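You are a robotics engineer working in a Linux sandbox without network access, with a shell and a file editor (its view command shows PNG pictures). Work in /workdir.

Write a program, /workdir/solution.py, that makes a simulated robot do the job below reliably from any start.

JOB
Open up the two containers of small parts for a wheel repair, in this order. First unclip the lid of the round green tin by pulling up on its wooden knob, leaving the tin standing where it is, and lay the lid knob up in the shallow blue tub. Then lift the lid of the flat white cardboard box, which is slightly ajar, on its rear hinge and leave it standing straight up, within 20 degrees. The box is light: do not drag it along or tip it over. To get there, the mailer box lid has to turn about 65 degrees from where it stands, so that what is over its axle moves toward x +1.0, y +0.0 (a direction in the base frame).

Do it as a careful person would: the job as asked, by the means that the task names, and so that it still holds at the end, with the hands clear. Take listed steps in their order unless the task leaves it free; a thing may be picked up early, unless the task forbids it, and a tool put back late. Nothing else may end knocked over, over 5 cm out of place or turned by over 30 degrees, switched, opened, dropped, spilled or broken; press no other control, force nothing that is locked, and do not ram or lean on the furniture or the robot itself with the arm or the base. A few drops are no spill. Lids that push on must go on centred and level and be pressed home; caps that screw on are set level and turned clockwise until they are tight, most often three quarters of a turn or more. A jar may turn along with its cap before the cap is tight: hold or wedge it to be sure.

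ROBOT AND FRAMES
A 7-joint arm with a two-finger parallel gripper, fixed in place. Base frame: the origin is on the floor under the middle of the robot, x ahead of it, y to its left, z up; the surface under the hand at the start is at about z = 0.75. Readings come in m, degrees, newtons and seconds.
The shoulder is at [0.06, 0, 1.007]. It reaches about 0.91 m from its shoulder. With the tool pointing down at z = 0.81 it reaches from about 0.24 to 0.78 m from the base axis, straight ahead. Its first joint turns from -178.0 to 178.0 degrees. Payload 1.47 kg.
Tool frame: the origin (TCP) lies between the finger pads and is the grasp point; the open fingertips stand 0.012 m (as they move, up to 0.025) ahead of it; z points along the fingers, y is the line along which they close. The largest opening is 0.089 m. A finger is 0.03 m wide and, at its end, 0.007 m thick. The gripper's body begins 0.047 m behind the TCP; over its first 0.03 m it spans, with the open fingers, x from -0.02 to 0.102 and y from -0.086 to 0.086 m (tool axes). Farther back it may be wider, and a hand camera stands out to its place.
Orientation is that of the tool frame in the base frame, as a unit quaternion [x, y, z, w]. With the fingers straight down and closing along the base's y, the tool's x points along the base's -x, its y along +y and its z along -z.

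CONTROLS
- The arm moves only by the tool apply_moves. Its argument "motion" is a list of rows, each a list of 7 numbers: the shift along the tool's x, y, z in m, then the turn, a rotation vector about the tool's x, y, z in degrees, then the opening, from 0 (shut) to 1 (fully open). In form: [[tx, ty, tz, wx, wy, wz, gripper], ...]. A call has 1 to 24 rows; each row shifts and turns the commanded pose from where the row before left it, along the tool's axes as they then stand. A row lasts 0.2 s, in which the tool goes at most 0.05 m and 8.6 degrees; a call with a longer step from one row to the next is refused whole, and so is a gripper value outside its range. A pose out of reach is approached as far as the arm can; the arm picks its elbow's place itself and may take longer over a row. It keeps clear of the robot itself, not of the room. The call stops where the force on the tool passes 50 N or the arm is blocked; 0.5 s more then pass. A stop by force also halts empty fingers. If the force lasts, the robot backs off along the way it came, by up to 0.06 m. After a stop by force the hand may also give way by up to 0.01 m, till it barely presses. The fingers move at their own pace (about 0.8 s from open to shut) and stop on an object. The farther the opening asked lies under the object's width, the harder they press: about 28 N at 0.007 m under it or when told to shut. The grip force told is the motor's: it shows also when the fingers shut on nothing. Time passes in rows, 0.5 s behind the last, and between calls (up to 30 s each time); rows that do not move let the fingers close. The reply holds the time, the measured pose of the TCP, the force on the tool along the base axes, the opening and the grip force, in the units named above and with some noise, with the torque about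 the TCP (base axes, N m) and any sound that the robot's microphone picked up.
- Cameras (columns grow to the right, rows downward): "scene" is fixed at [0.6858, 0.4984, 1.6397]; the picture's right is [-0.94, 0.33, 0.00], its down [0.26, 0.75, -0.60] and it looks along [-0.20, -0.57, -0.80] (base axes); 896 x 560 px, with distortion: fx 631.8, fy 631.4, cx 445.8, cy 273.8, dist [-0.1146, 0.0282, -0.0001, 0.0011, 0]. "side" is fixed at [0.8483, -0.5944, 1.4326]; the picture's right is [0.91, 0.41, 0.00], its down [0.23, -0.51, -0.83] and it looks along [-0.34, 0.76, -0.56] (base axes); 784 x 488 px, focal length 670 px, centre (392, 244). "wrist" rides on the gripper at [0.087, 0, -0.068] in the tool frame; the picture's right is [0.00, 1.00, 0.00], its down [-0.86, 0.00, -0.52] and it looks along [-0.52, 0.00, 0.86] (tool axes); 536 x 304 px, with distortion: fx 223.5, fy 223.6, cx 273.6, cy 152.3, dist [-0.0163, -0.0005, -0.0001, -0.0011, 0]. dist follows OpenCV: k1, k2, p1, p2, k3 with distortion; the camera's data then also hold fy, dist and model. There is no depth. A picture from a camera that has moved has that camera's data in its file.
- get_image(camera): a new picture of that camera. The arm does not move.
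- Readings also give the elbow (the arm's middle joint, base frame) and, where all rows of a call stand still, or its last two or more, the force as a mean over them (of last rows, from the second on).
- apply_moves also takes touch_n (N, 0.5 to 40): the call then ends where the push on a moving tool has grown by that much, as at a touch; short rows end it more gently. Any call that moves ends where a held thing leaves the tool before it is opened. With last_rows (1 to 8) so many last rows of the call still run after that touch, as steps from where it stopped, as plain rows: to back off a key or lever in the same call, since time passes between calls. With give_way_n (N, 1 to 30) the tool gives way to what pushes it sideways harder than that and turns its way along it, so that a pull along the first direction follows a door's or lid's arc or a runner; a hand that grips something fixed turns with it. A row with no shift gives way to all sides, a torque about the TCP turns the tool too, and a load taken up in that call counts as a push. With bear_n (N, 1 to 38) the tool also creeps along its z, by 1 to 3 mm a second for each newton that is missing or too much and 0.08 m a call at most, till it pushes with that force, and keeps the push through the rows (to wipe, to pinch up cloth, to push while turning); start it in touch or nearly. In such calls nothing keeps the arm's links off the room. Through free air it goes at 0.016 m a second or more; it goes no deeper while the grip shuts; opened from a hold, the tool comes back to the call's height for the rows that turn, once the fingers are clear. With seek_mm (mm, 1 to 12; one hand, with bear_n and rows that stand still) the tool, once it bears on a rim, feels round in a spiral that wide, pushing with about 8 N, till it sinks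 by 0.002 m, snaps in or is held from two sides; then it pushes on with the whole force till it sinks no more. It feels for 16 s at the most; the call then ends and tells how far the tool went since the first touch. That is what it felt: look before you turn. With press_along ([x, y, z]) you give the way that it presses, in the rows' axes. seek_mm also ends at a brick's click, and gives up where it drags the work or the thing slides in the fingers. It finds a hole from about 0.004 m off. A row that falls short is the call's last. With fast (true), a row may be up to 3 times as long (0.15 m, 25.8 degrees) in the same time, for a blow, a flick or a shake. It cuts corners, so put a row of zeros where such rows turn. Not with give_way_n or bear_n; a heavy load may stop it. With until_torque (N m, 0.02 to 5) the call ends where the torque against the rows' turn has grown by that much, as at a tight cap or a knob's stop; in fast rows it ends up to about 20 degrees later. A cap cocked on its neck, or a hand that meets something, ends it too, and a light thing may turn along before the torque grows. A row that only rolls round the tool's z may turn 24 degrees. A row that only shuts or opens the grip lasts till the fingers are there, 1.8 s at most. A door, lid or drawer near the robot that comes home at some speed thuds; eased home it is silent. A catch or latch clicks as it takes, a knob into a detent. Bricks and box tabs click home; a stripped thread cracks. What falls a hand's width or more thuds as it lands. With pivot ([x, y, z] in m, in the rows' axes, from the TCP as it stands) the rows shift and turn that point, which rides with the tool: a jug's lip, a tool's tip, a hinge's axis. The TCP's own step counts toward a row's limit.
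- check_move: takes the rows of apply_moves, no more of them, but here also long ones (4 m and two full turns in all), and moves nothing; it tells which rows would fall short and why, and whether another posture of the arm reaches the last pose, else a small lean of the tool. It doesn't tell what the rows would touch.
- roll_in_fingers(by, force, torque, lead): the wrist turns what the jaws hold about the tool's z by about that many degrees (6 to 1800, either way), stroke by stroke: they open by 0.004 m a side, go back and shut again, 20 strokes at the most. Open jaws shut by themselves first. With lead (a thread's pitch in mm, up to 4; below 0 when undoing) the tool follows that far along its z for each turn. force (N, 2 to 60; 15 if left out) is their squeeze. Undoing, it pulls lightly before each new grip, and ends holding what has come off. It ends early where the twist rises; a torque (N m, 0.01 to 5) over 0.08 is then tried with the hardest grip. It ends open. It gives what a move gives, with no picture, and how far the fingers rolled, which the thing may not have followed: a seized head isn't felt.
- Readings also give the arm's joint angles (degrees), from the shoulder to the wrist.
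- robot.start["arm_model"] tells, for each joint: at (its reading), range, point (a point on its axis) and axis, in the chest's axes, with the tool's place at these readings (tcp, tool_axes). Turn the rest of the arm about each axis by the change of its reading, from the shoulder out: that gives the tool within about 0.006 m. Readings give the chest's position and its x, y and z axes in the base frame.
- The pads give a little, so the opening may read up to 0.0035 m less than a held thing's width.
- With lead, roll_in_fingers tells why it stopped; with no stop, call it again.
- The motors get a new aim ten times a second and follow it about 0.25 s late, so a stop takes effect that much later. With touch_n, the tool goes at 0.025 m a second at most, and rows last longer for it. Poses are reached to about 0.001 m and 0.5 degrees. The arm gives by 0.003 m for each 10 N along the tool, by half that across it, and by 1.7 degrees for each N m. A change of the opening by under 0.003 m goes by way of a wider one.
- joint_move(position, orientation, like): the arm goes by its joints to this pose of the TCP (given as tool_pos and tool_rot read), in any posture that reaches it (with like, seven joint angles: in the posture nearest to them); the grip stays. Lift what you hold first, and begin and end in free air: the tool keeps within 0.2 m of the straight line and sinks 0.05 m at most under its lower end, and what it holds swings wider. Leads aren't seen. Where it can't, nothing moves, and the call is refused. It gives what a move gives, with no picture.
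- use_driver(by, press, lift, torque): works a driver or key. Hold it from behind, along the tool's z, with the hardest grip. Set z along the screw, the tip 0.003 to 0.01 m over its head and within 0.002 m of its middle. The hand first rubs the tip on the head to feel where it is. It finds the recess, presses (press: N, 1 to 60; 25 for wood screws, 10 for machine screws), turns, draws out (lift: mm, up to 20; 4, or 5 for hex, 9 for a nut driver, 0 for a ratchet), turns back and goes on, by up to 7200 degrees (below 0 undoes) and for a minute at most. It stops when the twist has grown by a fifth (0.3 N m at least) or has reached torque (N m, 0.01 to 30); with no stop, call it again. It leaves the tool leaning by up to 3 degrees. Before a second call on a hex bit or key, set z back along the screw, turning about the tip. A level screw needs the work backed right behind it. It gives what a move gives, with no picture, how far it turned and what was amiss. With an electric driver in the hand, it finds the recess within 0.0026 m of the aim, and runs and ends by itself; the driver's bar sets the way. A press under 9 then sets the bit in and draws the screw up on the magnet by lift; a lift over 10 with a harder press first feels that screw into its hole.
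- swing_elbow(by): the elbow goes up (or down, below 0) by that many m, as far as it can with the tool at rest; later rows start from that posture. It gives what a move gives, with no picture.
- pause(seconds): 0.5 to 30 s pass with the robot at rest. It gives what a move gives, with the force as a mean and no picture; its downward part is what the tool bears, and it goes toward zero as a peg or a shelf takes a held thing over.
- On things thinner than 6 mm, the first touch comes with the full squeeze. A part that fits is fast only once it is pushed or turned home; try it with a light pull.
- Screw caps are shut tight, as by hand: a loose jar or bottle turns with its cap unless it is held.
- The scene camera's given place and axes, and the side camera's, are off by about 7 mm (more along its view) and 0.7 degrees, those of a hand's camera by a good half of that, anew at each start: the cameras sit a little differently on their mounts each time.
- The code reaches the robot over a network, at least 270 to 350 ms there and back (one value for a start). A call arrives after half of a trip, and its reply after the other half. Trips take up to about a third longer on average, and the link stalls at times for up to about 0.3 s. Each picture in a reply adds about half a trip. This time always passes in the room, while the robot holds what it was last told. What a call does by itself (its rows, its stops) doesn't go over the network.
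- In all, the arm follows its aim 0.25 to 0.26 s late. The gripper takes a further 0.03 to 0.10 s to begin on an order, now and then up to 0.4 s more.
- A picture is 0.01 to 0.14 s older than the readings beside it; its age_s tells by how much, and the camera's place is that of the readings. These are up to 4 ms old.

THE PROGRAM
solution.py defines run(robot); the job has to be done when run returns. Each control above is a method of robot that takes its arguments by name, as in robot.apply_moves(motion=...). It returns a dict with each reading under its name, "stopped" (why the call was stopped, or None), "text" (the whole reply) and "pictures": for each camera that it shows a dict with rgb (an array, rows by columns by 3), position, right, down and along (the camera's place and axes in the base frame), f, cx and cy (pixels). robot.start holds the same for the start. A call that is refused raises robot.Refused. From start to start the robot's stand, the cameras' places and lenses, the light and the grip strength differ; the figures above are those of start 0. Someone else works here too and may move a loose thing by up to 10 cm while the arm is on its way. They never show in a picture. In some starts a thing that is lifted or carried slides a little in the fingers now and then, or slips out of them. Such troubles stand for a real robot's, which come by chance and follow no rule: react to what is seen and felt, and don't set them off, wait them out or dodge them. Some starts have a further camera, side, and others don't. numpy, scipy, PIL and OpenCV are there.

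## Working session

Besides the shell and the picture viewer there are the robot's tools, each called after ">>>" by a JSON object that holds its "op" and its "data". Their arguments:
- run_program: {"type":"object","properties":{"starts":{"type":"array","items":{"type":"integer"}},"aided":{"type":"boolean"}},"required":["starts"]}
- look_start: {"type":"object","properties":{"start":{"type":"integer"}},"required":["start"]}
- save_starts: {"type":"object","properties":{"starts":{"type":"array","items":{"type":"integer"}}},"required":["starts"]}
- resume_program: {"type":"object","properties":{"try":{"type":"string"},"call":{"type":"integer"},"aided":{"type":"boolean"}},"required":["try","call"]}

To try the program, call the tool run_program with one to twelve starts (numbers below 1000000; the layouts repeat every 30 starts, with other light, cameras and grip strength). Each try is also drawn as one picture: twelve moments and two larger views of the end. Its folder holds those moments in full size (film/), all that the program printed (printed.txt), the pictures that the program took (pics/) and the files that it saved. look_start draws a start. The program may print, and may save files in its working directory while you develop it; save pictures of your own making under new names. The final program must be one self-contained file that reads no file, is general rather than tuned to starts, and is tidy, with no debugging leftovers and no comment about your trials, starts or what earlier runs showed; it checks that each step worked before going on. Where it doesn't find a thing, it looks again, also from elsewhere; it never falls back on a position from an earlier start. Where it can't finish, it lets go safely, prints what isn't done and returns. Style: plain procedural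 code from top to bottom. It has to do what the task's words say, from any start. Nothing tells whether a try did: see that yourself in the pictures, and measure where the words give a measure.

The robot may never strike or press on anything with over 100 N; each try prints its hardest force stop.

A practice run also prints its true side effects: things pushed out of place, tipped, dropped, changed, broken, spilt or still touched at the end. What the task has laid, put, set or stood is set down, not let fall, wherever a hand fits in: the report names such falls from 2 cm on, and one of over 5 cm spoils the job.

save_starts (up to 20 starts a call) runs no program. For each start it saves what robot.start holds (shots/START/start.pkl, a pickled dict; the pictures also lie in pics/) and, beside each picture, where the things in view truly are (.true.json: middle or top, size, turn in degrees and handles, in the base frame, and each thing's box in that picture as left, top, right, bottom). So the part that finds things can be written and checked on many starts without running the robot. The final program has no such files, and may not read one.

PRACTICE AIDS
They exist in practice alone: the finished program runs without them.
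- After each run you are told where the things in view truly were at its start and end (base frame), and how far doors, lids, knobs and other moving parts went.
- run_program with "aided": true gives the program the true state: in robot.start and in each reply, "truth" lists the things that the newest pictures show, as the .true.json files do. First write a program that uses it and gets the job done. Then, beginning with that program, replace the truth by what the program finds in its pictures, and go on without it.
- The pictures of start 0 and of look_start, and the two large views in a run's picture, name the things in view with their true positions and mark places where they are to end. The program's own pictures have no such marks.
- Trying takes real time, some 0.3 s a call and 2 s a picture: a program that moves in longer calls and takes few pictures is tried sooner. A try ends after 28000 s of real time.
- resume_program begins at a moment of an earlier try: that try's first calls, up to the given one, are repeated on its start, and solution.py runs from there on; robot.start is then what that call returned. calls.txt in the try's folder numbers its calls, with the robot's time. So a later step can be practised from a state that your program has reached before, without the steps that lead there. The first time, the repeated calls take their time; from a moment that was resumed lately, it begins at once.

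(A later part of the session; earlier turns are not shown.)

View /workdir/pics/m_scene_0.png

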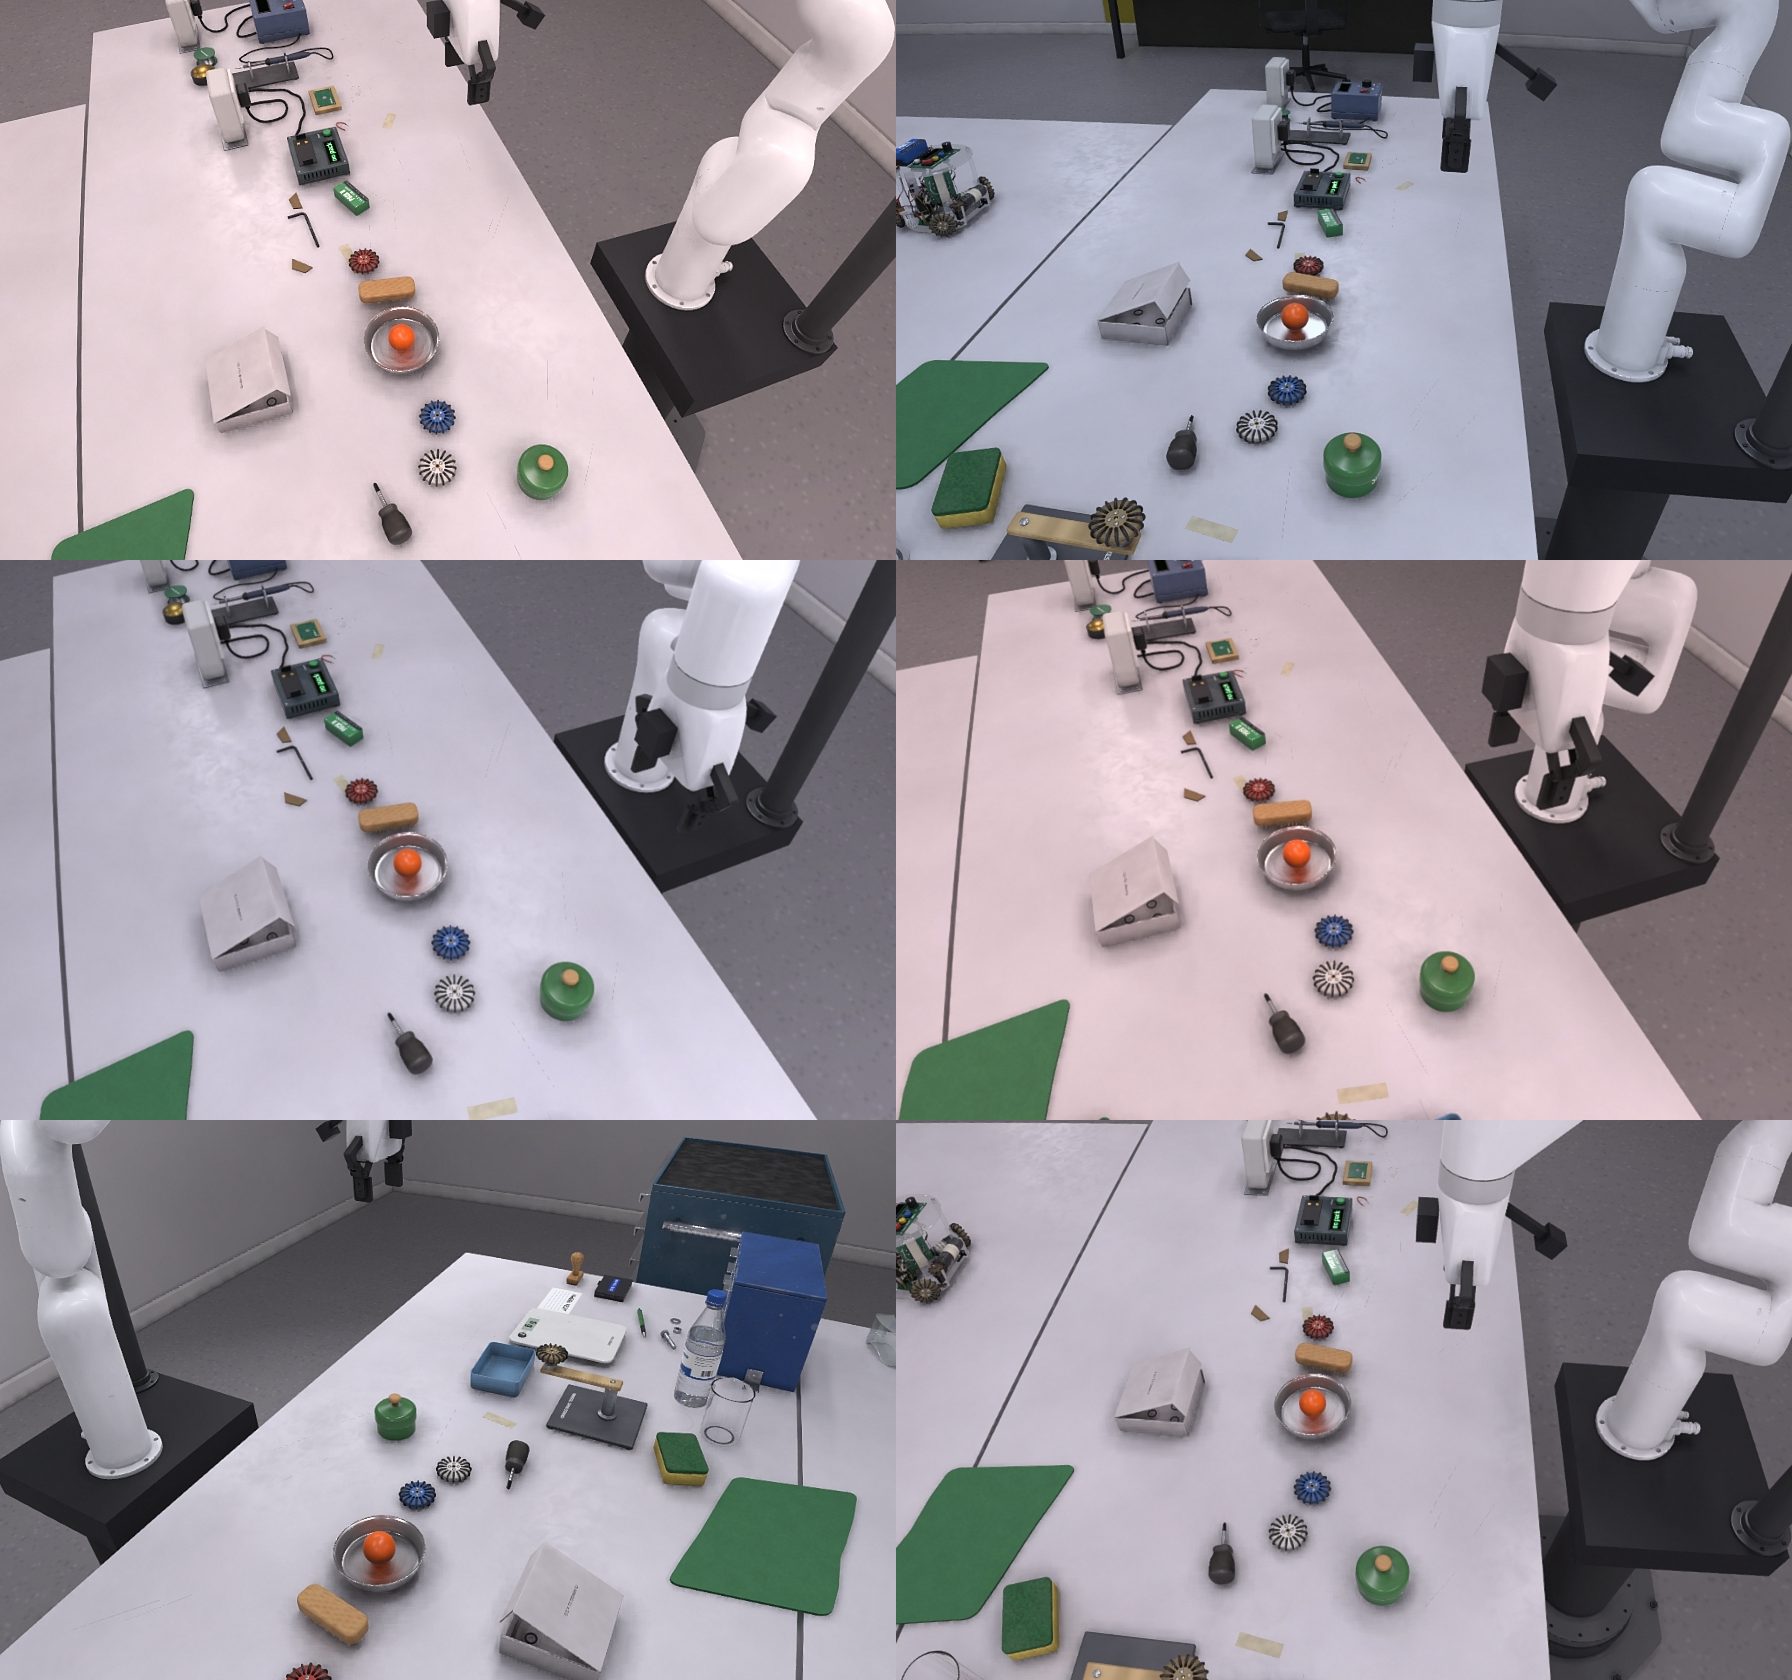

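View /workdir/pics/m_scene_6.png

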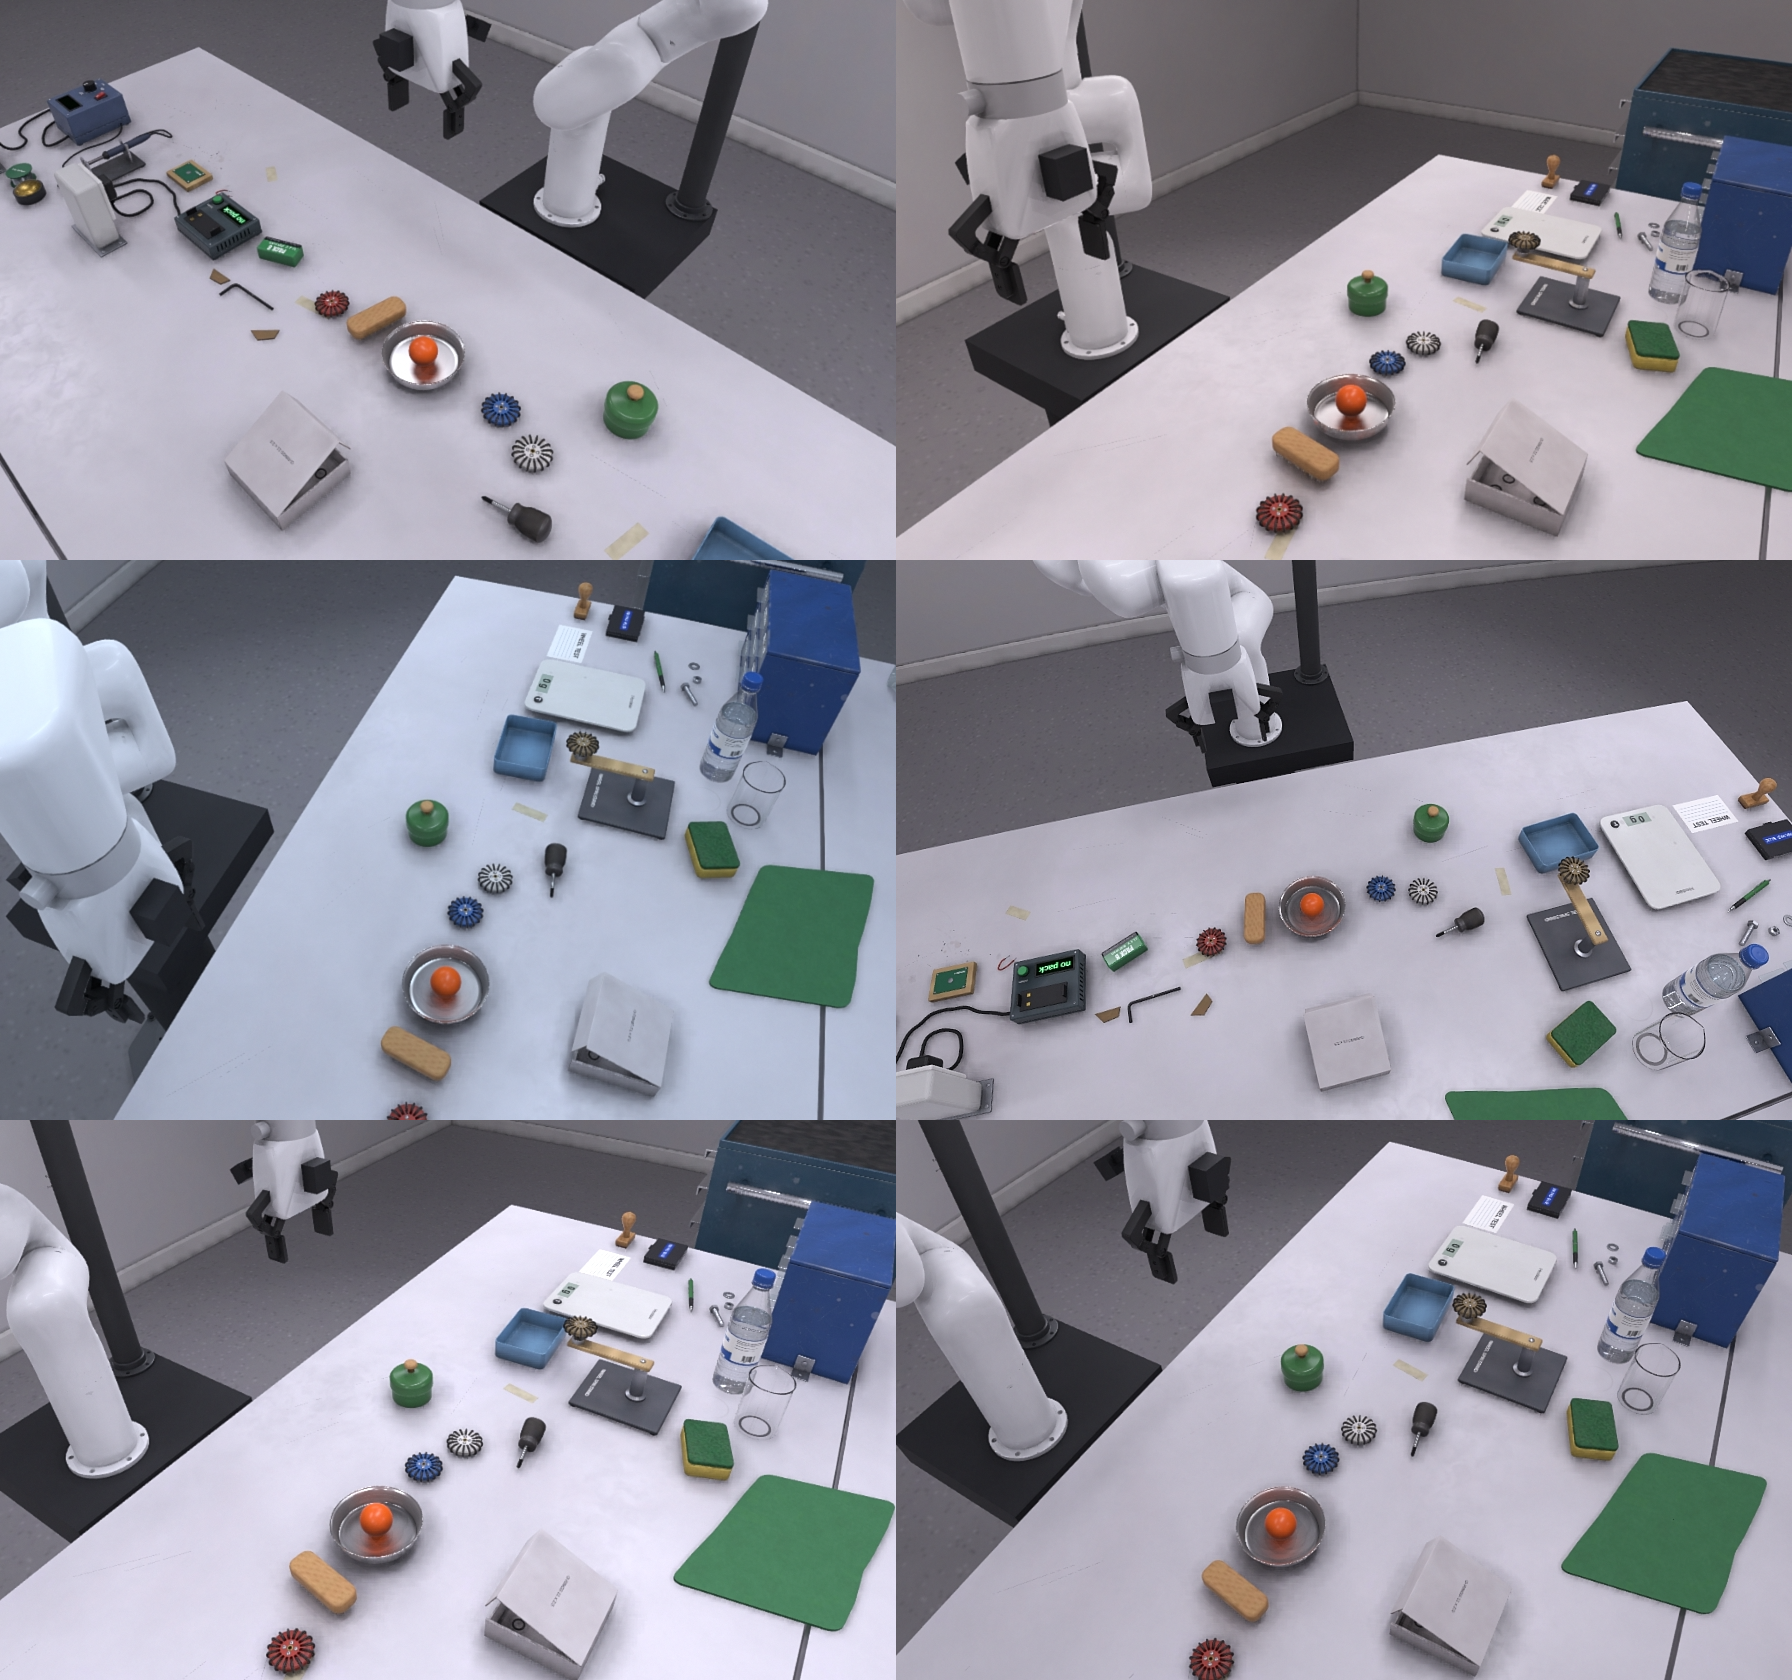

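```bash
cd /workdir; cat > crop.py <<'E'
import cv2,json,numpy as np
out=[]
for i,c in [(1,'scene'),(4,'scene'),(7,'scene'),(18,'scene'),(17,'scene'),(13,'scene'),(24,'scene'),(23,'scene'),(5,'scene')]:
    im=cv2.imread(f'shots/{i}/pics/000_{c}.png')
    t=[t for t in json.load(open(f'shots/{i}/pics/000_{c}.true.json'))['things'] if t['name']=='mailer box lid'][0]
    b=t['box'];cx=(b[0]+b[2])//2;cy=(b[1]+b[3])//2+10
    im=cv2.copyMakeBorder(im,100,100,100,100,0)
    out.append(cv2.resize(im[cy+20:cy+180,cx+20:cx+180],(480,480),interpolation=cv2.INTER_CUBIC))
cv2.imwrite('pics/boxz.png',np.vstack([np.hstack(out[j:j+3]) for j in (0,3,6)]))
E
python3 crop.py
```

```text
(no output)
```

View /workdir/pics/boxz.png

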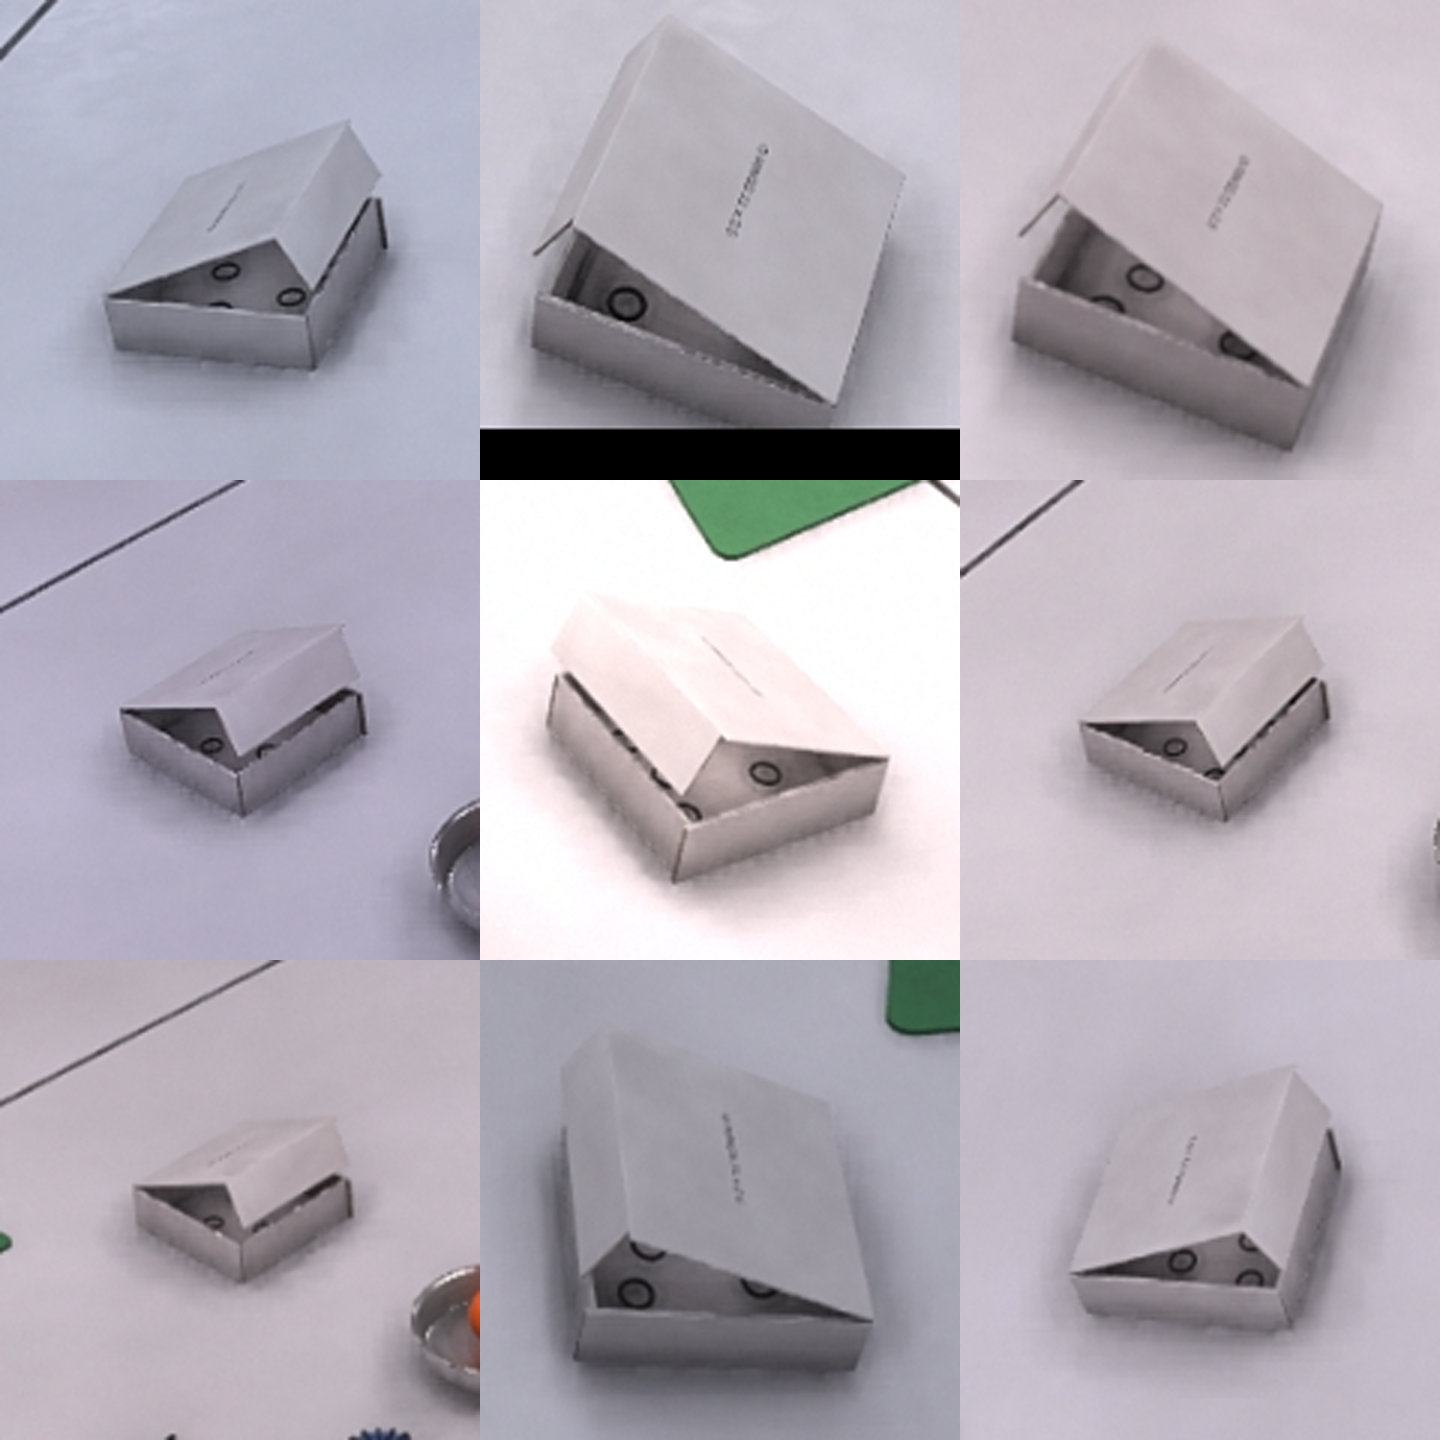

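```bash
cd /workdir; python3 -c "
import pickle,numpy as np
from scipy.spatial.transform import Rotation as Rt
np.set_printoptions(precision=4,suppress=True,linewidth=200)
for i in range(0,30,2):
    s=pickle.load(open(f'shots/{i}/start.pkl','rb'))
    R=Rt.from_quat(s['tool_rot']).as_matrix();w=s['pictures']['wrist']
    print(i,R.T@(w['position']-s['tool_pos']),R.T@w['along'],w['f'],w['cx'],w['cy'],w['dist'][:2],w['rgb'].shape,s['joint angles'], s['pictures']['scene']['rgb'].shape,s['pictures']['scene']['f'])
"
python3 -c "
import cv2,numpy as np
ims=[cv2.imread(f'shots/{i}/pics/000_wrist.png') for i in (4,16,22,25,17,13)]
ims=[cv2.resize(m,(804,456),interpolation=cv2.INTER_CUBIC) for m in ims]
cv2.imwrite('pics/w.png',np.vstack([np.hstack(ims[j:j+2]) for j in (0,2,4)]))
"
```

```text
0 [ 0.0871  0.0008 -0.0668] [-0.5162 -0.0007  0.8564] 223.5 273.6 152.3 [-0.0163 -0.0005] (304, 536, 3) [-41.3, -12.8, 6.4, 109.6, 1.4, 83.2, 144.7] (560, 896, 3) 631.8
2 [ 0.0855  0.0002 -0.0667] [-0.5172 -0.0005  0.8559] 223.5 273.6 152.3 [-0.0163 -0.0005] (304, 536, 3) [51.7, -24.2, 0.5, 126.9, 0.2, 77.3, -127.8] (560, 896, 3) 694.6
4 [ 0.0879  0.0004 -0.0664] [-0.5182  0.0011  0.8553] 223.5 273.6 152.3 [-0.0163 -0.0005] (304, 536, 3) [54.1, 4.5, -0.1, 87.2, 0.0, 88.3, -126.0] (560, 896, 3) 619.5
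6 [ 0.0861  0.0005 -0.0669] [-0.5172 -0.001   0.8558] 223.5 273.6 152.3 [-0.0163 -0.0005] (304, 536, 3) [-79.9, -45.2, 50.9, 113.4, 33.7, 97.5, 146.0] (560, 896, 3) 694.6
8 [ 0.0871 -0.001  -0.0663] [-0.5169  0.0015  0.856 ] 223.5 273.6 152.3 [-0.0163 -0.0005] (304, 536, 3) [-38.2, -11.7, 0.7, 104.4, 0.1, 87.3, 142.5] (560, 896, 3) 694.6
10 [ 0.0877 -0.0002 -0.067 ] [-0.5173 -0.0005  0.8558] 223.5 273.6 152.3 [-0.0163 -0.0005] (304, 536, 3) [51.7, -25.6, 0.4, 130.6, 0.2, 75.0, -127.9] (560, 896, 3) 665.7
12 [ 0.0865 -0.0008 -0.0668] [-0.5175 -0.0008  0.8557] 223.5 273.6 152.3 [-0.0163 -0.0005] (304, 536, 3) [70.2, -33.1, -31.7, 115.6, -16.7, 93.2, -138.2] (560, 896, 3) 694.6
14 [ 0.0872 -0.0005 -0.0668] [-0.5163 -0.0009  0.8564] 223.5 273.6 152.3 [-0.0163 -0.0005] (304, 536, 3) [81.5, -60.3, -47.5, 123.1, -41.0, 102.8, -137.8] (560, 896, 3) 636.8
16 [ 0.0863 -0.0007 -0.0672] [-0.5163 -0.001   0.8564] 223.5 273.6 152.3 [-0.0163 -0.0005] (304, 536, 3) [47.2, -5.6, 1.0, 111.1, 0.1, 74.5, -131.8] (560, 896, 3) 670.3
18 [ 0.0861  0.0009 -0.0667] [-0.517  -0.0009  0.856 ] 223.5 273.6 152.3 [-0.0163 -0.0005] (304, 536, 3) [-36.5, -26.4, 5.0, 119.4, 2.2, 86.9, 147.8] (560, 896, 3) 558.3
20 [ 0.0855 -0.0004 -0.0635] [-0.5172  0.0008  0.8558] 223.5 273.6 152.3 [-0.0163 -0.0005] (304, 536, 3) [-37.2, -17.0, -1.0, 114.3, -0.3, 82.7, 141.9] (560, 896, 3) 694.6
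22 [ 0.0857 -0.0003 -0.0669] [-0.5181 -0.0006  0.8553] 223.5 273.6 152.3 [-0.0163 -0.0005] (304, 536, 3) [53.3, -5.4, 1.0, 110.0, 0.1, 75.5, -125.7] (560, 896, 3) 694.6
24 [ 0.0853 -0.0004 -0.0662] [-0.5181 -0.0006  0.8554] 223.5 273.6 152.3 [-0.0163 -0.0005] (304, 536, 3) [-94.0, -46.5, 50.9, 113.3, 34.7, 98.5, 132.1] (560, 896, 3) 694.6
26 [ 0.0863  0.001  -0.0672] [-0.5176  0.0004  0.8556] 223.5 273.6 152.3 [-0.0163 -0.0005] (304, 536, 3) [81.8, -59.8, -47.9, 124.4, -40.8, 101.2, -136.7] (560, 896, 3) 694.6
28 [ 0.0872  0.0003 -0.0674] [-0.5174  0.0004  0.8558] 223.5 273.6 152.3 [-0.0163 -0.0005] (304, 536, 3) [54.1, 5.6, 0.4, 82.6, 0.0, 91.8, -125.6] (560, 896, 3) 613.0
```

View /workdir/pics/w.png

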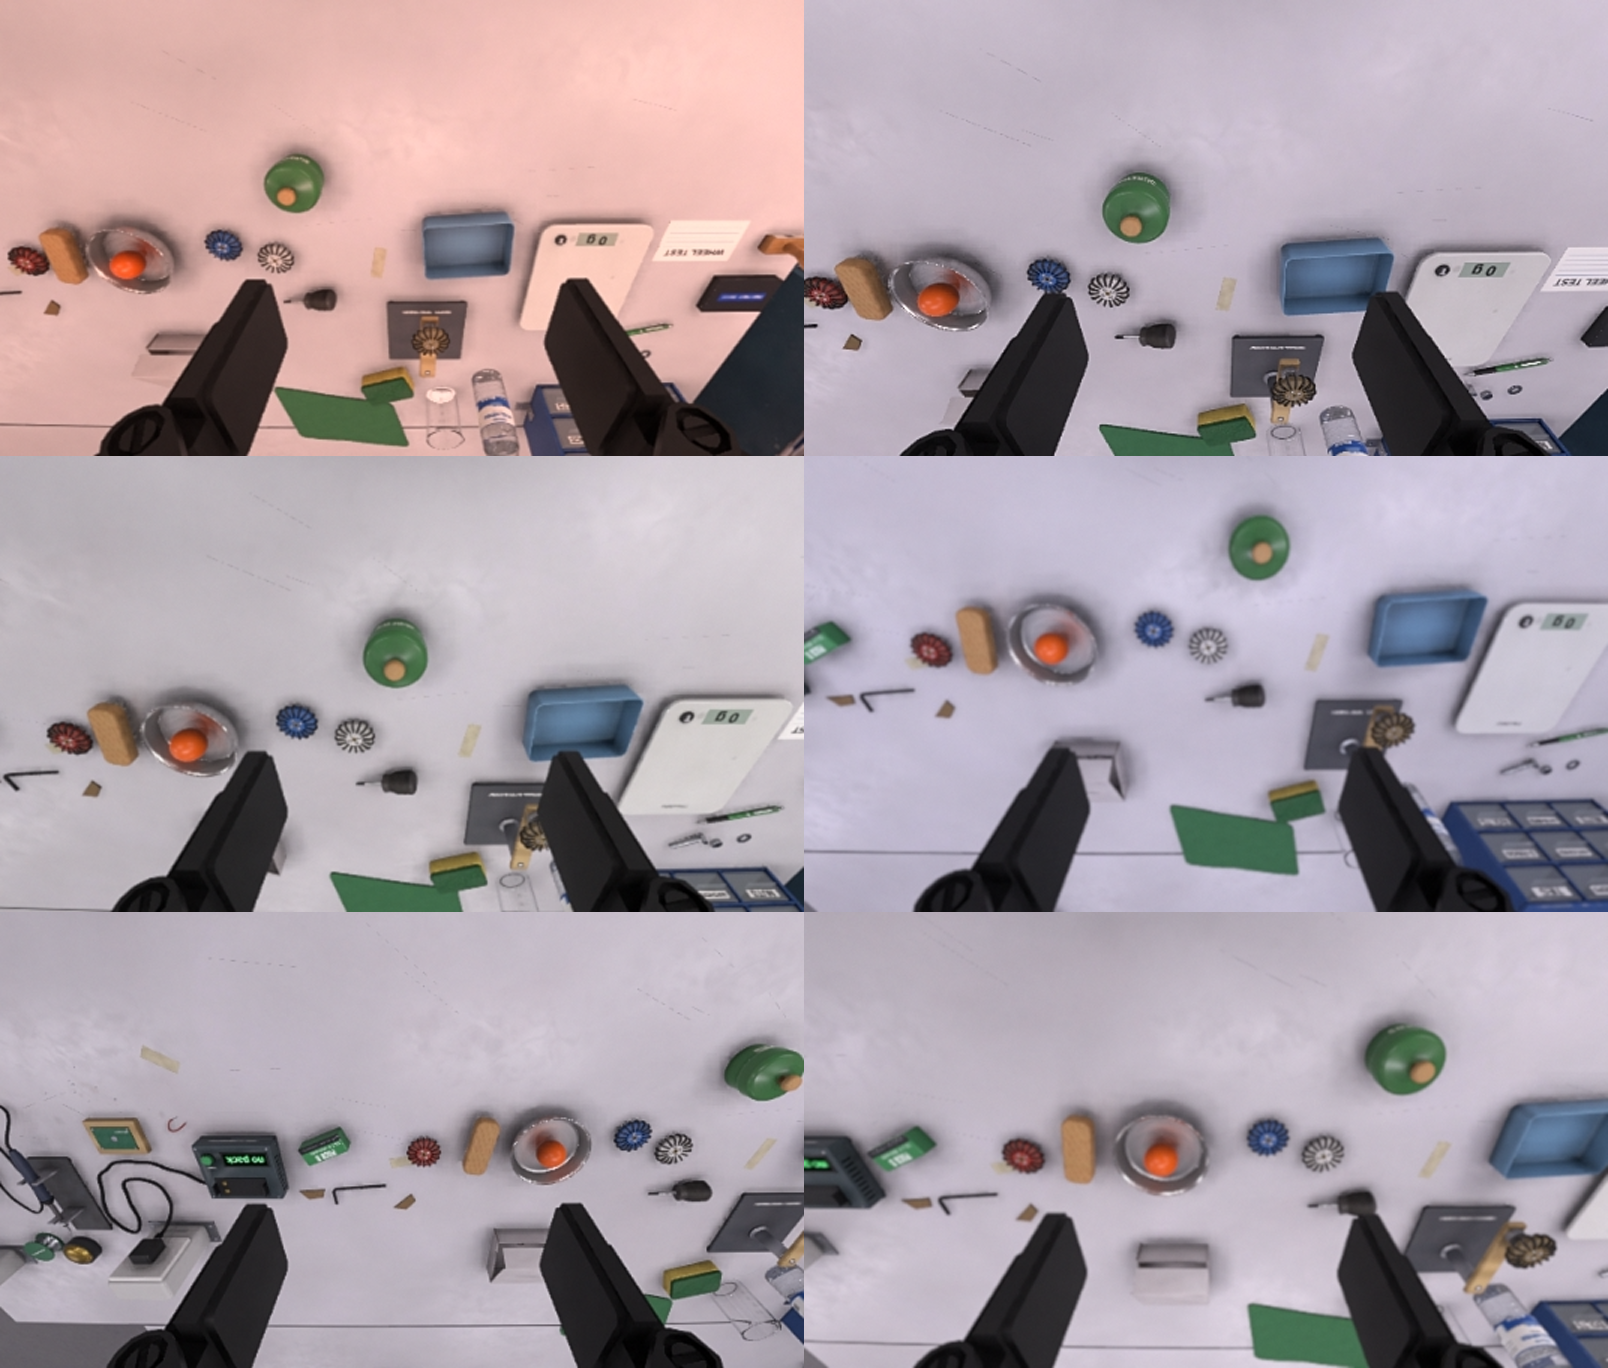

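```bash
mkdir -p /workdir/dev; cd /workdir; cat > dev/lib.py <<'E'
import numpy as np, cv2, pickle, time
from scipy.spatial.transform import Rotation as Rt
np.set_printoptions(precision=4,suppress=True,linewidth=200)
S={}
LOG=[]
def note(r):
    S['r']=r; return r
def pose():
    r=S['r']; return np.array(r['tool_pos'],float), Rt.from_quat(r['tool_rot']).as_matrix()
def frame(yaw,pitch=90,roll=0):
    "z points along heading yaw, pitched down by pitch; x (camera) up/outward"
    R=np.array([[0,0,1],[0,-1,0],[1,0,0]],float)
    return Rt.from_euler('z',yaw,degrees=True).as_matrix()@Rt.from_euler('y',pitch,degrees=True).as_matrix()@R@Rt.from_euler('z',roll,degrees=True).as_matrix()
def rows(way,grip,step=0.04,turn=8.0):
    p,R=pose(); out=[]
    for q,Q in way:
        q=np.array(q,float)
        w=Rt.from_matrix(R.T@Q).as_rotvec()
        n=max(1,int(np.ceil(max(np.linalg.norm(q-p)/step,np.degrees(np.linalg.norm(w))/turn))))
        d=(q-p)/n; dR=Rt.from_rotvec(w/n).as_matrix()
        for i in range(n):
            out.append([*map(float,R.T@d),*map(float,np.degrees(w/n)),float(grip)]); R=R@dR
        p=q
    return out
def go(robot,way,grip,step=0.04,turn=8.0,**kw):
    m=rows(way,grip,step,turn)
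    for i in range(0,len(m),24):
        r=note(robot.apply_moves(motion=m[i:i+24],**kw))
        if r['stopped']: print('STOP',r['stopped']); break
    return r
def show(tag=''):
    r=S['r']; print(tag,'t',r['time'],r['tool_pos'],'F',r['ft_force'],'w',r['gripper_width'],r['finger_force'],'j',r['joint angles'],list(r.get('pictures',{})),{k:v for k,v in r.items() if 'sound' in k or 'hear' in k})
def snap(robot,cam='wrist',tag=''):
    r=robot.get_image(camera=cam); LOG.append((tag,r)); return r
def truth(r,name):
    for t in r.get('truth',[]):
        if t['name']==name: return t
def dump():
    pickle.dump(LOG,open('log.pkl','wb'))
E
cat > dev/e1.py <<'E'
def run(robot):
    note(robot.start); print(robot.start['truth'])
    tin=np.array(truth(robot.start,'screw tin')['centre'])
    yaw=np.degrees(np.arctan2(tin[1],tin[0]))
    R=frame(0)
    r=note(robot.joint_move(position=[0.5,0.25,1.08],orientation=list(Rt.from_matrix(R).as_quat()),like=[25,0,0,90,0,90,25])); print(r['text'])
    r=snap(robot); print(r['text']); print(r.keys())
    r=go(robot,[([tin[0],tin[1],0.92],R)],1); print(r['text']); show()
    snap(robot); snap(robot,'scene'); snap(robot,'side')
    go(robot,[([tin[0],tin[1],0.86],R)],0.5); show(); snap(robot)
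    go(robot,[([tin[0],tin[1],0.83],R)],0.5,step=0.01,touch_n=4); show(); snap(robot)
    note(robot.apply_moves(motion=[[0,0,0,0,0,0,0]]*3)); show('grip'); snap(robot);snap(robot,'scene'); snap(robot,'side')
    for i in range(12):
        r=note(robot.apply_moves(motion=[[0,0,-0.0015,0,0,0,0]]+[[0,0,0,0,0,0,0]]*2)); show('pull')
        if i==5: print(r['text'])
    r=snap(robot); print(r['truth']); snap(robot,'scene'); snap(robot,'side')
    go(robot,[([tin[0],tin[1],0.88],R)],0); show(); r=snap(robot); print(r['truth']);snap(robot,'scene')
    dump()
E
cat dev/lib.py dev/e1.py > solution.py
```

```text
(no output)
```

>>> {"op": "run_program", "data": {"starts": [4], "aided": true}}

```text
start 4: the program ran to its end; ended at 36 s after 32 calls; force stops 0; side effects: screw tin/cap is still touched; picture: runs/003_start4/film.png
truly, at the start (base frame, m): screw tin middle [0.45, 0.25, 0.77], turned -90.0 degrees; mailer box lid middle [0.815, -0.019, 0.812], turned to 25.0 degrees (shut 0.0, open 170.0); lid middle [0.45, 0.25, 0.798], turned -90.0 degrees; brown spare wheel middle [0.66, 0.43, 0.857], turned -90.0 degrees; sponge tub middle [0.555, 0.485, 0.767], turned -86.0 degrees
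truly, at the end (base frame, m): screw tin middle [0.451, 0.247, 0.77], turned -90.0 degrees; mailer box lid middle [0.815, -0.019, 0.812], turned to 25.0 degrees (shut 0.0, open 170.0); lid middle [0.45, 0.249, 0.849], turned -90.0 degrees; white spare wheel middle [0.585, 0.19, 0.758], turned -90.0 degrees; blue spare wheel middle [0.56, 0.115, 0.758], turned -90.0 degrees; stubby screwdriver middle [0.67, 0.23, 0.766], turned -80.0 degrees; brown spare wheel middle [0.66, 0.43, 0.857], turned -90.0 degrees; sponge tub middle [0.555, 0.485, 0.767], turned -86.0 degrees; orange ball middle [0.575, -0.02, 0.785], turned -90.0 degrees; parts dish middle [0.575, -0.02, 0.767], turned -90.0 degrees; stand arm middle [0.711, 0.43, 0.826], turned to 0.0 degrees (shut 0.0, open 90.0); spin stand middle [0.755, 0.43, 0.785], turned -90.0 degrees; bench scale tare button middle [0.544, 0.625, 0.769], slid to -0.0 (shut 0.0, open 0.002); wheel brush middle [0.57, -0.125, 0.767], turned -10.0 degrees
truly, parts that move: mailer box lid turns from 0 (shut) to 170 (open) degrees: 25 at the start, 25 to 25 on the way, 25 at the end; stand arm turns from 0 (shut) to 90 (open) degrees: 0 at the start, 0 to 0 on the way, 0 at the end; bench scale tare button slides from 0 (shut) to 2 (open) mm: -0 at the start, -0 to -0 on the way, -0 at the end
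: 'wheel brush', 'centre': [0.57, -0.125, 0.767], 'size': [0.095, 0.036, 0.034], 'yaw': -10.0, 'tilt': 0, 'foot_top_z': [0.75, 0.784]}]
 t 35.1 [0.4493, 0.2494, 0.8807] F [-0.4, -0.2, -0.7] w 0.0203 28.3 j [31.2, 5.2, 1.4, 125.8, 0.0, 49.4, 32.8] [] {}
[{'name': 'screw tin', 'centre': [0.451, 0.247, 0.77], 'size': [0.066, 0.066, 0.04], 'yaw': -90.0, 'tilt': 0, 'foot_top_z': [0.75, 0.79]}, {'name': 'mailer box lid', 'centre': [0.815, -0.019, 0.812], 'handles': [[0.768, -0.016, 0.82]], 'moves': 'turns', 'axis': [0.0, 1.0, 0.0], 'pivot': [0.879, -0.016, 0.786], 'now': 25.0, 'shut_open': [0.0, 170.0]}, {'name': 'lid', 'centre': [0.45, 0.249, 0.849], 'size': [0.071, 0.071, 0.044], 'yaw': -90.0, 'tilt': 1, 'foot_top_z': [0.827, 0.872], 'handles': [[0.45, 0.249, 0.867]]}, {'name': 'white spare wheel', 'centre': [0.585, 0.19, 0.758], 'size': [0.056, 0.056, 0.016], 'yaw': -90.0, 'tilt': 0, 'foot_top_z': [0.75, 0.766]}, {'name': 'blue spare wheel', 'centre': [0.56, 0.115, 0.758], 'size': [0.056, 0.056, 0.016], 'yaw': -90.0, 'tilt': 0, 'foot_top_z': [0.75, 0.766]}, {'name': 'stubby screwdriver', 'centre': [0.67, 0.23, 0.766], 'size': [0.095, 0.036, 0.033], 'yaw': -80.0, 'tilt': 0, 'foot_top_z': [0.75, 0.783], 'handles': [[0.665, 0.255, 0.766]]}, {'name': 'brown spare wheel', 'centre': [0.66, 0.43, 0.857], 'size': [0.056, 0.056, 0.016], 'yaw': -90.0, 'tilt': 0, 'foot_top_z': [0.849, 0.865]}, {'name': 'sponge tub', 'centre': [0.555, 0.485, 0.767], 'size': [0.13, 0.095, 0.035], 'yaw': -86.0, 'tilt': 0, 'foot_top_z': [0.75, 0.785]}, {'name': 'orange ball', 'centre': [0.575, -0.02, 0.785], 'size': [0.043, 0.043, 0.043], 'yaw': -90.0, 'tilt': 0, 'foot_top_z': [0.764, 0.807]}, {'name': 'parts dish', 'centre': [0.575, -0.02, 0.767], 'size': [0.12, 0.117, 0.035], 'yaw': -90.0, 'tilt': 0, 'foot_top_z':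 [0.75, 0.785]}, {'name': 'stand arm', 'centre': [0.711, 0.43, 0.826], 'handles': [[0.72, 0.43, 0.825]], 'moves': 'turns', 'axis': [0.0, 0.0, 1.0], 'pivot': [0.77, 0.43, 0.825], 'now': 0.0, 'shut_open': [0.0, 90.0]}, {'name': 'spin stand', 'centre': [0.755, 0.43, 0.785], 'size': [0.14, 0.15, 0.07], 'yaw': -90.0, 'tilt': 0, 'foot_top_z': [0.75, 0.82]}, {'name': 'bench scale tare button', 'centre': [0.544, 0.625, 0.769], 'handles': [[0.544, 0.625, 0.771]], 'moves': 'slides', 'axis': [0.0, 0.0, -1.0], 'now': -0.0, 'shut_open': [0.0, 0.002]}, {'name': 'wheel brush', 'centre': [0.57, -0.125, 0.767], 'size': [0.095, 0.036, 0.034], 'yaw': -10.0, 'tilt': 0, 'foot_top_z': [0.75, 0.784]}]
```

```bash
cd /workdir; ls runs/003_start4 runs/003_start4/pics; cut -c1-260 runs/003_start4/printed.txt | grep -v '^\[{' | grep -v '^truth'
```

```text
runs/003_start4:
calls.txt
film
film.png
log.pkl
pics
printed.txt
solution.py

runs/003_start4/pics:
000_scene.json
000_scene.png
000_side.json
000_side.png
000_wrist.json
000_wrist.png
002_wrist.json
002_wrist.png
005_wrist.json
005_wrist.png
006_scene.json
006_scene.png
007_side.json
007_side.png
009_wrist.json
009_wrist.png
011_wrist.json
011_wrist.png
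014_wrist.json
014_wrist.png
015_scene.json
015_scene.png
016_side.json
016_side.png
032_wrist.json
032_wrist.png
033_scene.json
033_scene.png
034_side.json
034_side.png
036_wrist.json
036_wrist.png
037_scene.json
037_scene.png
time: 3.9
tool_pos: [0.5003, 0.2502, 1.0805]
tool_rot: [1.0, 0.001, -0.002, 0.0]
ft_force: [-0.3, 0.3, -1.0]
torque: [0.01, 0.03, 0.0]
gripper_width: 0.0887
finger_force: 0.0
joint angles: [30.8, 5.7, -1.3, 91.4, 0.2, 83.0, 29.4]
elbow: [0.1315, 0.0413, 1.2937]
chest position: [-0.0001, 0.0001, 1.0072]
chest axes: [[1.0, 0.0, 0.0], [0.0, 1.0, 0.0], [0.0, 0.0, 1.0]]
taken
dict_keys(['stopped', 'text', 'taken', 'truth', 'pictures'])
time: 6.3
tool_pos: [0.4487, 0.2523, 0.9225]
tool_rot: [1.0, -0.002, 0.001, -0.001]
ft_force: [0.1, 0.5, 0.8]
torque: [-0.01, -0.03, -0.01]
gripper_width: 0.0887
finger_force: 0.0
joint angles: [31.9, 1.5, 1.1, 122.9, 0.0, 55.5, 33.2]
elbow: [0.1126, 0.0326, 1.2963]
joints allow a turn about the tool's z of: [140.0, -200.0]
chest position: [-0.0002, 0.0001, 1.0072]
chest axes: [[1.0, 0.0, 0.0001], [0.0, 1.0, 0.0], [-0.0001, 0.0, 1.0]]
 t 6.3 [0.4487, 0.2523, 0.9225] F [0.1, 0.5, 0.8] w 0.0887 0.0 j [31.9, 1.5, 1.1, 122.9, 0.0, 55.5, 33.2] [] {}
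 t 9.1 [0.4517, 0.2509, 0.8567] F [0.4, 0.0, 0.2] w 0.0444 0.0 j [31.4, 7.7, 1.2, 127.2, -0.2, 45.0, 32.5] [] {}
 t 11.5 [0.4497, 0.2469, 0.8287] F [0.6, -0.6, -0.4] w 0.0444 0.1 j [31.2, 10.3, 1.1, 129.3, -0.3, 40.4, 32.8] [] {}
grip t 13.8 [0.4496, 0.2472, 0.8294] F [0.9, -0.7, 0.6] w 0.0203 28.1 j [31.5, 10.2, 1.1, 129.2, -0.9, 40.5, 33.4] [] {}
pull t 16.8 [0.4507, 0.2481, 0.8307] F [-0.1, 1.1, 0.1] w 0.0203 27.9 j [31.5, 10.3, 1.1, 129.0, -1.0, 40.7, 33.4] [] {'heard': 'pop'}
pull t 18.2 [0.451, 0.2469, 0.8322] F [0.4, 0.8, -0.5] w 0.0203 27.6 j [31.4, 10.0, 1.0, 129.0, -0.9, 41.0, 33.3] [] {}
pull t 19.6 [0.4508, 0.2468, 0.8336] F [0.3, -0.1, -0.2] w 0.0203 28.6 j [31.4, 9.8, 1.0, 128.9, -1.0, 41.2, 33.3] [] {}
pull t 21.1 [0.4503, 0.2466, 0.8347] F [0.3, 0.6, -1.9] w 0.0203 27.4 j [31.4, 9.7, 1.0, 128.9, -0.9, 41.3, 33.3] [] {}
pull t 22.5 [0.4504, 0.2465, 0.8368] F [0.5, -0.3, -1.1] w 0.0203 27.8 j [31.4, 9.4, 1.1, 128.9, -0.9, 41.7, 33.3] [] {}
pull t 24.0 [0.4502, 0.2467, 0.8388] F [0.1, 0.4, -0.1] w 0.0203 28.1 j [31.4, 9.2, 1.1, 128.8, -0.9, 42.0, 33.3] [] {}
time: 24.0
tool_pos: [0.4502, 0.2467, 0.8388]
tool_rot: [1.0, -0.002, 0.003, 0.003]
ft_force: [0.1, 0.4, -0.1]
mean force: [-0.14, -0.03, -0.38]
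torque: [0.01, -0.01, 0.01]
gripper_width: 0.0203
finger_force: 28.1
joint angles: [31.4, 9.2, 1.1, 128.8, -0.9, 42.0, 33.3]
elbow: [0.1415, 0.0526, 1.2862]
joints allow a turn about the tool's z of: [140.0, -210.0]
chest position: [-0.0001, 0.0001, 1.0072]
chest axes: [[1.0, 0.0, 0.0], [0.0, 1.0, 0.0], [0.0, 0.0, 1.0]]
pull t 25.4 [0.451, 0.2459, 0.84] F [-0.4, 1.3, 0.0] w 0.0203 28.2 j [31.3, 9.0, 1.0, 128.7, -0.9, 42.2, 33.1] [] {}
pull t 26.8 [0.4506, 0.2469, 0.8421] F [0.3, -0.3, -0.1] w 0.0203 27.5 j [31.4, 8.8, 1.1, 128.6, -0.9, 42.5, 33.3] [] {}
pull t 28.3 [0.4504, 0.2464, 0.8429] F [-0.1, 0.1, -0.4] w 0.0203 28.4 j [31.4, 8.7, 1.1, 128.6, -0.9, 42.7, 33.3] [] {}
pull t 29.7 [0.4503, 0.2465, 0.845] F [-0.3, 1.5, 0.7] w 0.0203 28.2 j [31.3, 8.5, 1.1, 128.5, -0.9, 43.0, 33.3] [] {}
pull t 31.2 [0.4505, 0.2465, 0.8469] F [0.0, -0.2, -0.6] w 0.0203 27.7 j [31.3, 8.2, 1.1, 128.4, -0.9, 43.3, 33.3] [] {}
pull t 32.6 [0.4513, 0.2468, 0.8475] F [1.1, 0.3, -0.6] w 0.0203 27.9 j [31.3, 8.3, 1.1, 128.2, -0.9, 43.4, 33.3] [] {}
 t 35.1 [0.4493, 0.2494, 0.8807] F [-0.4, -0.2, -0.7] w 0.0203 28.3 j [31.2, 5.2, 1.4, 125.8, 0.0, 49.4, 32.8] [] {}
```

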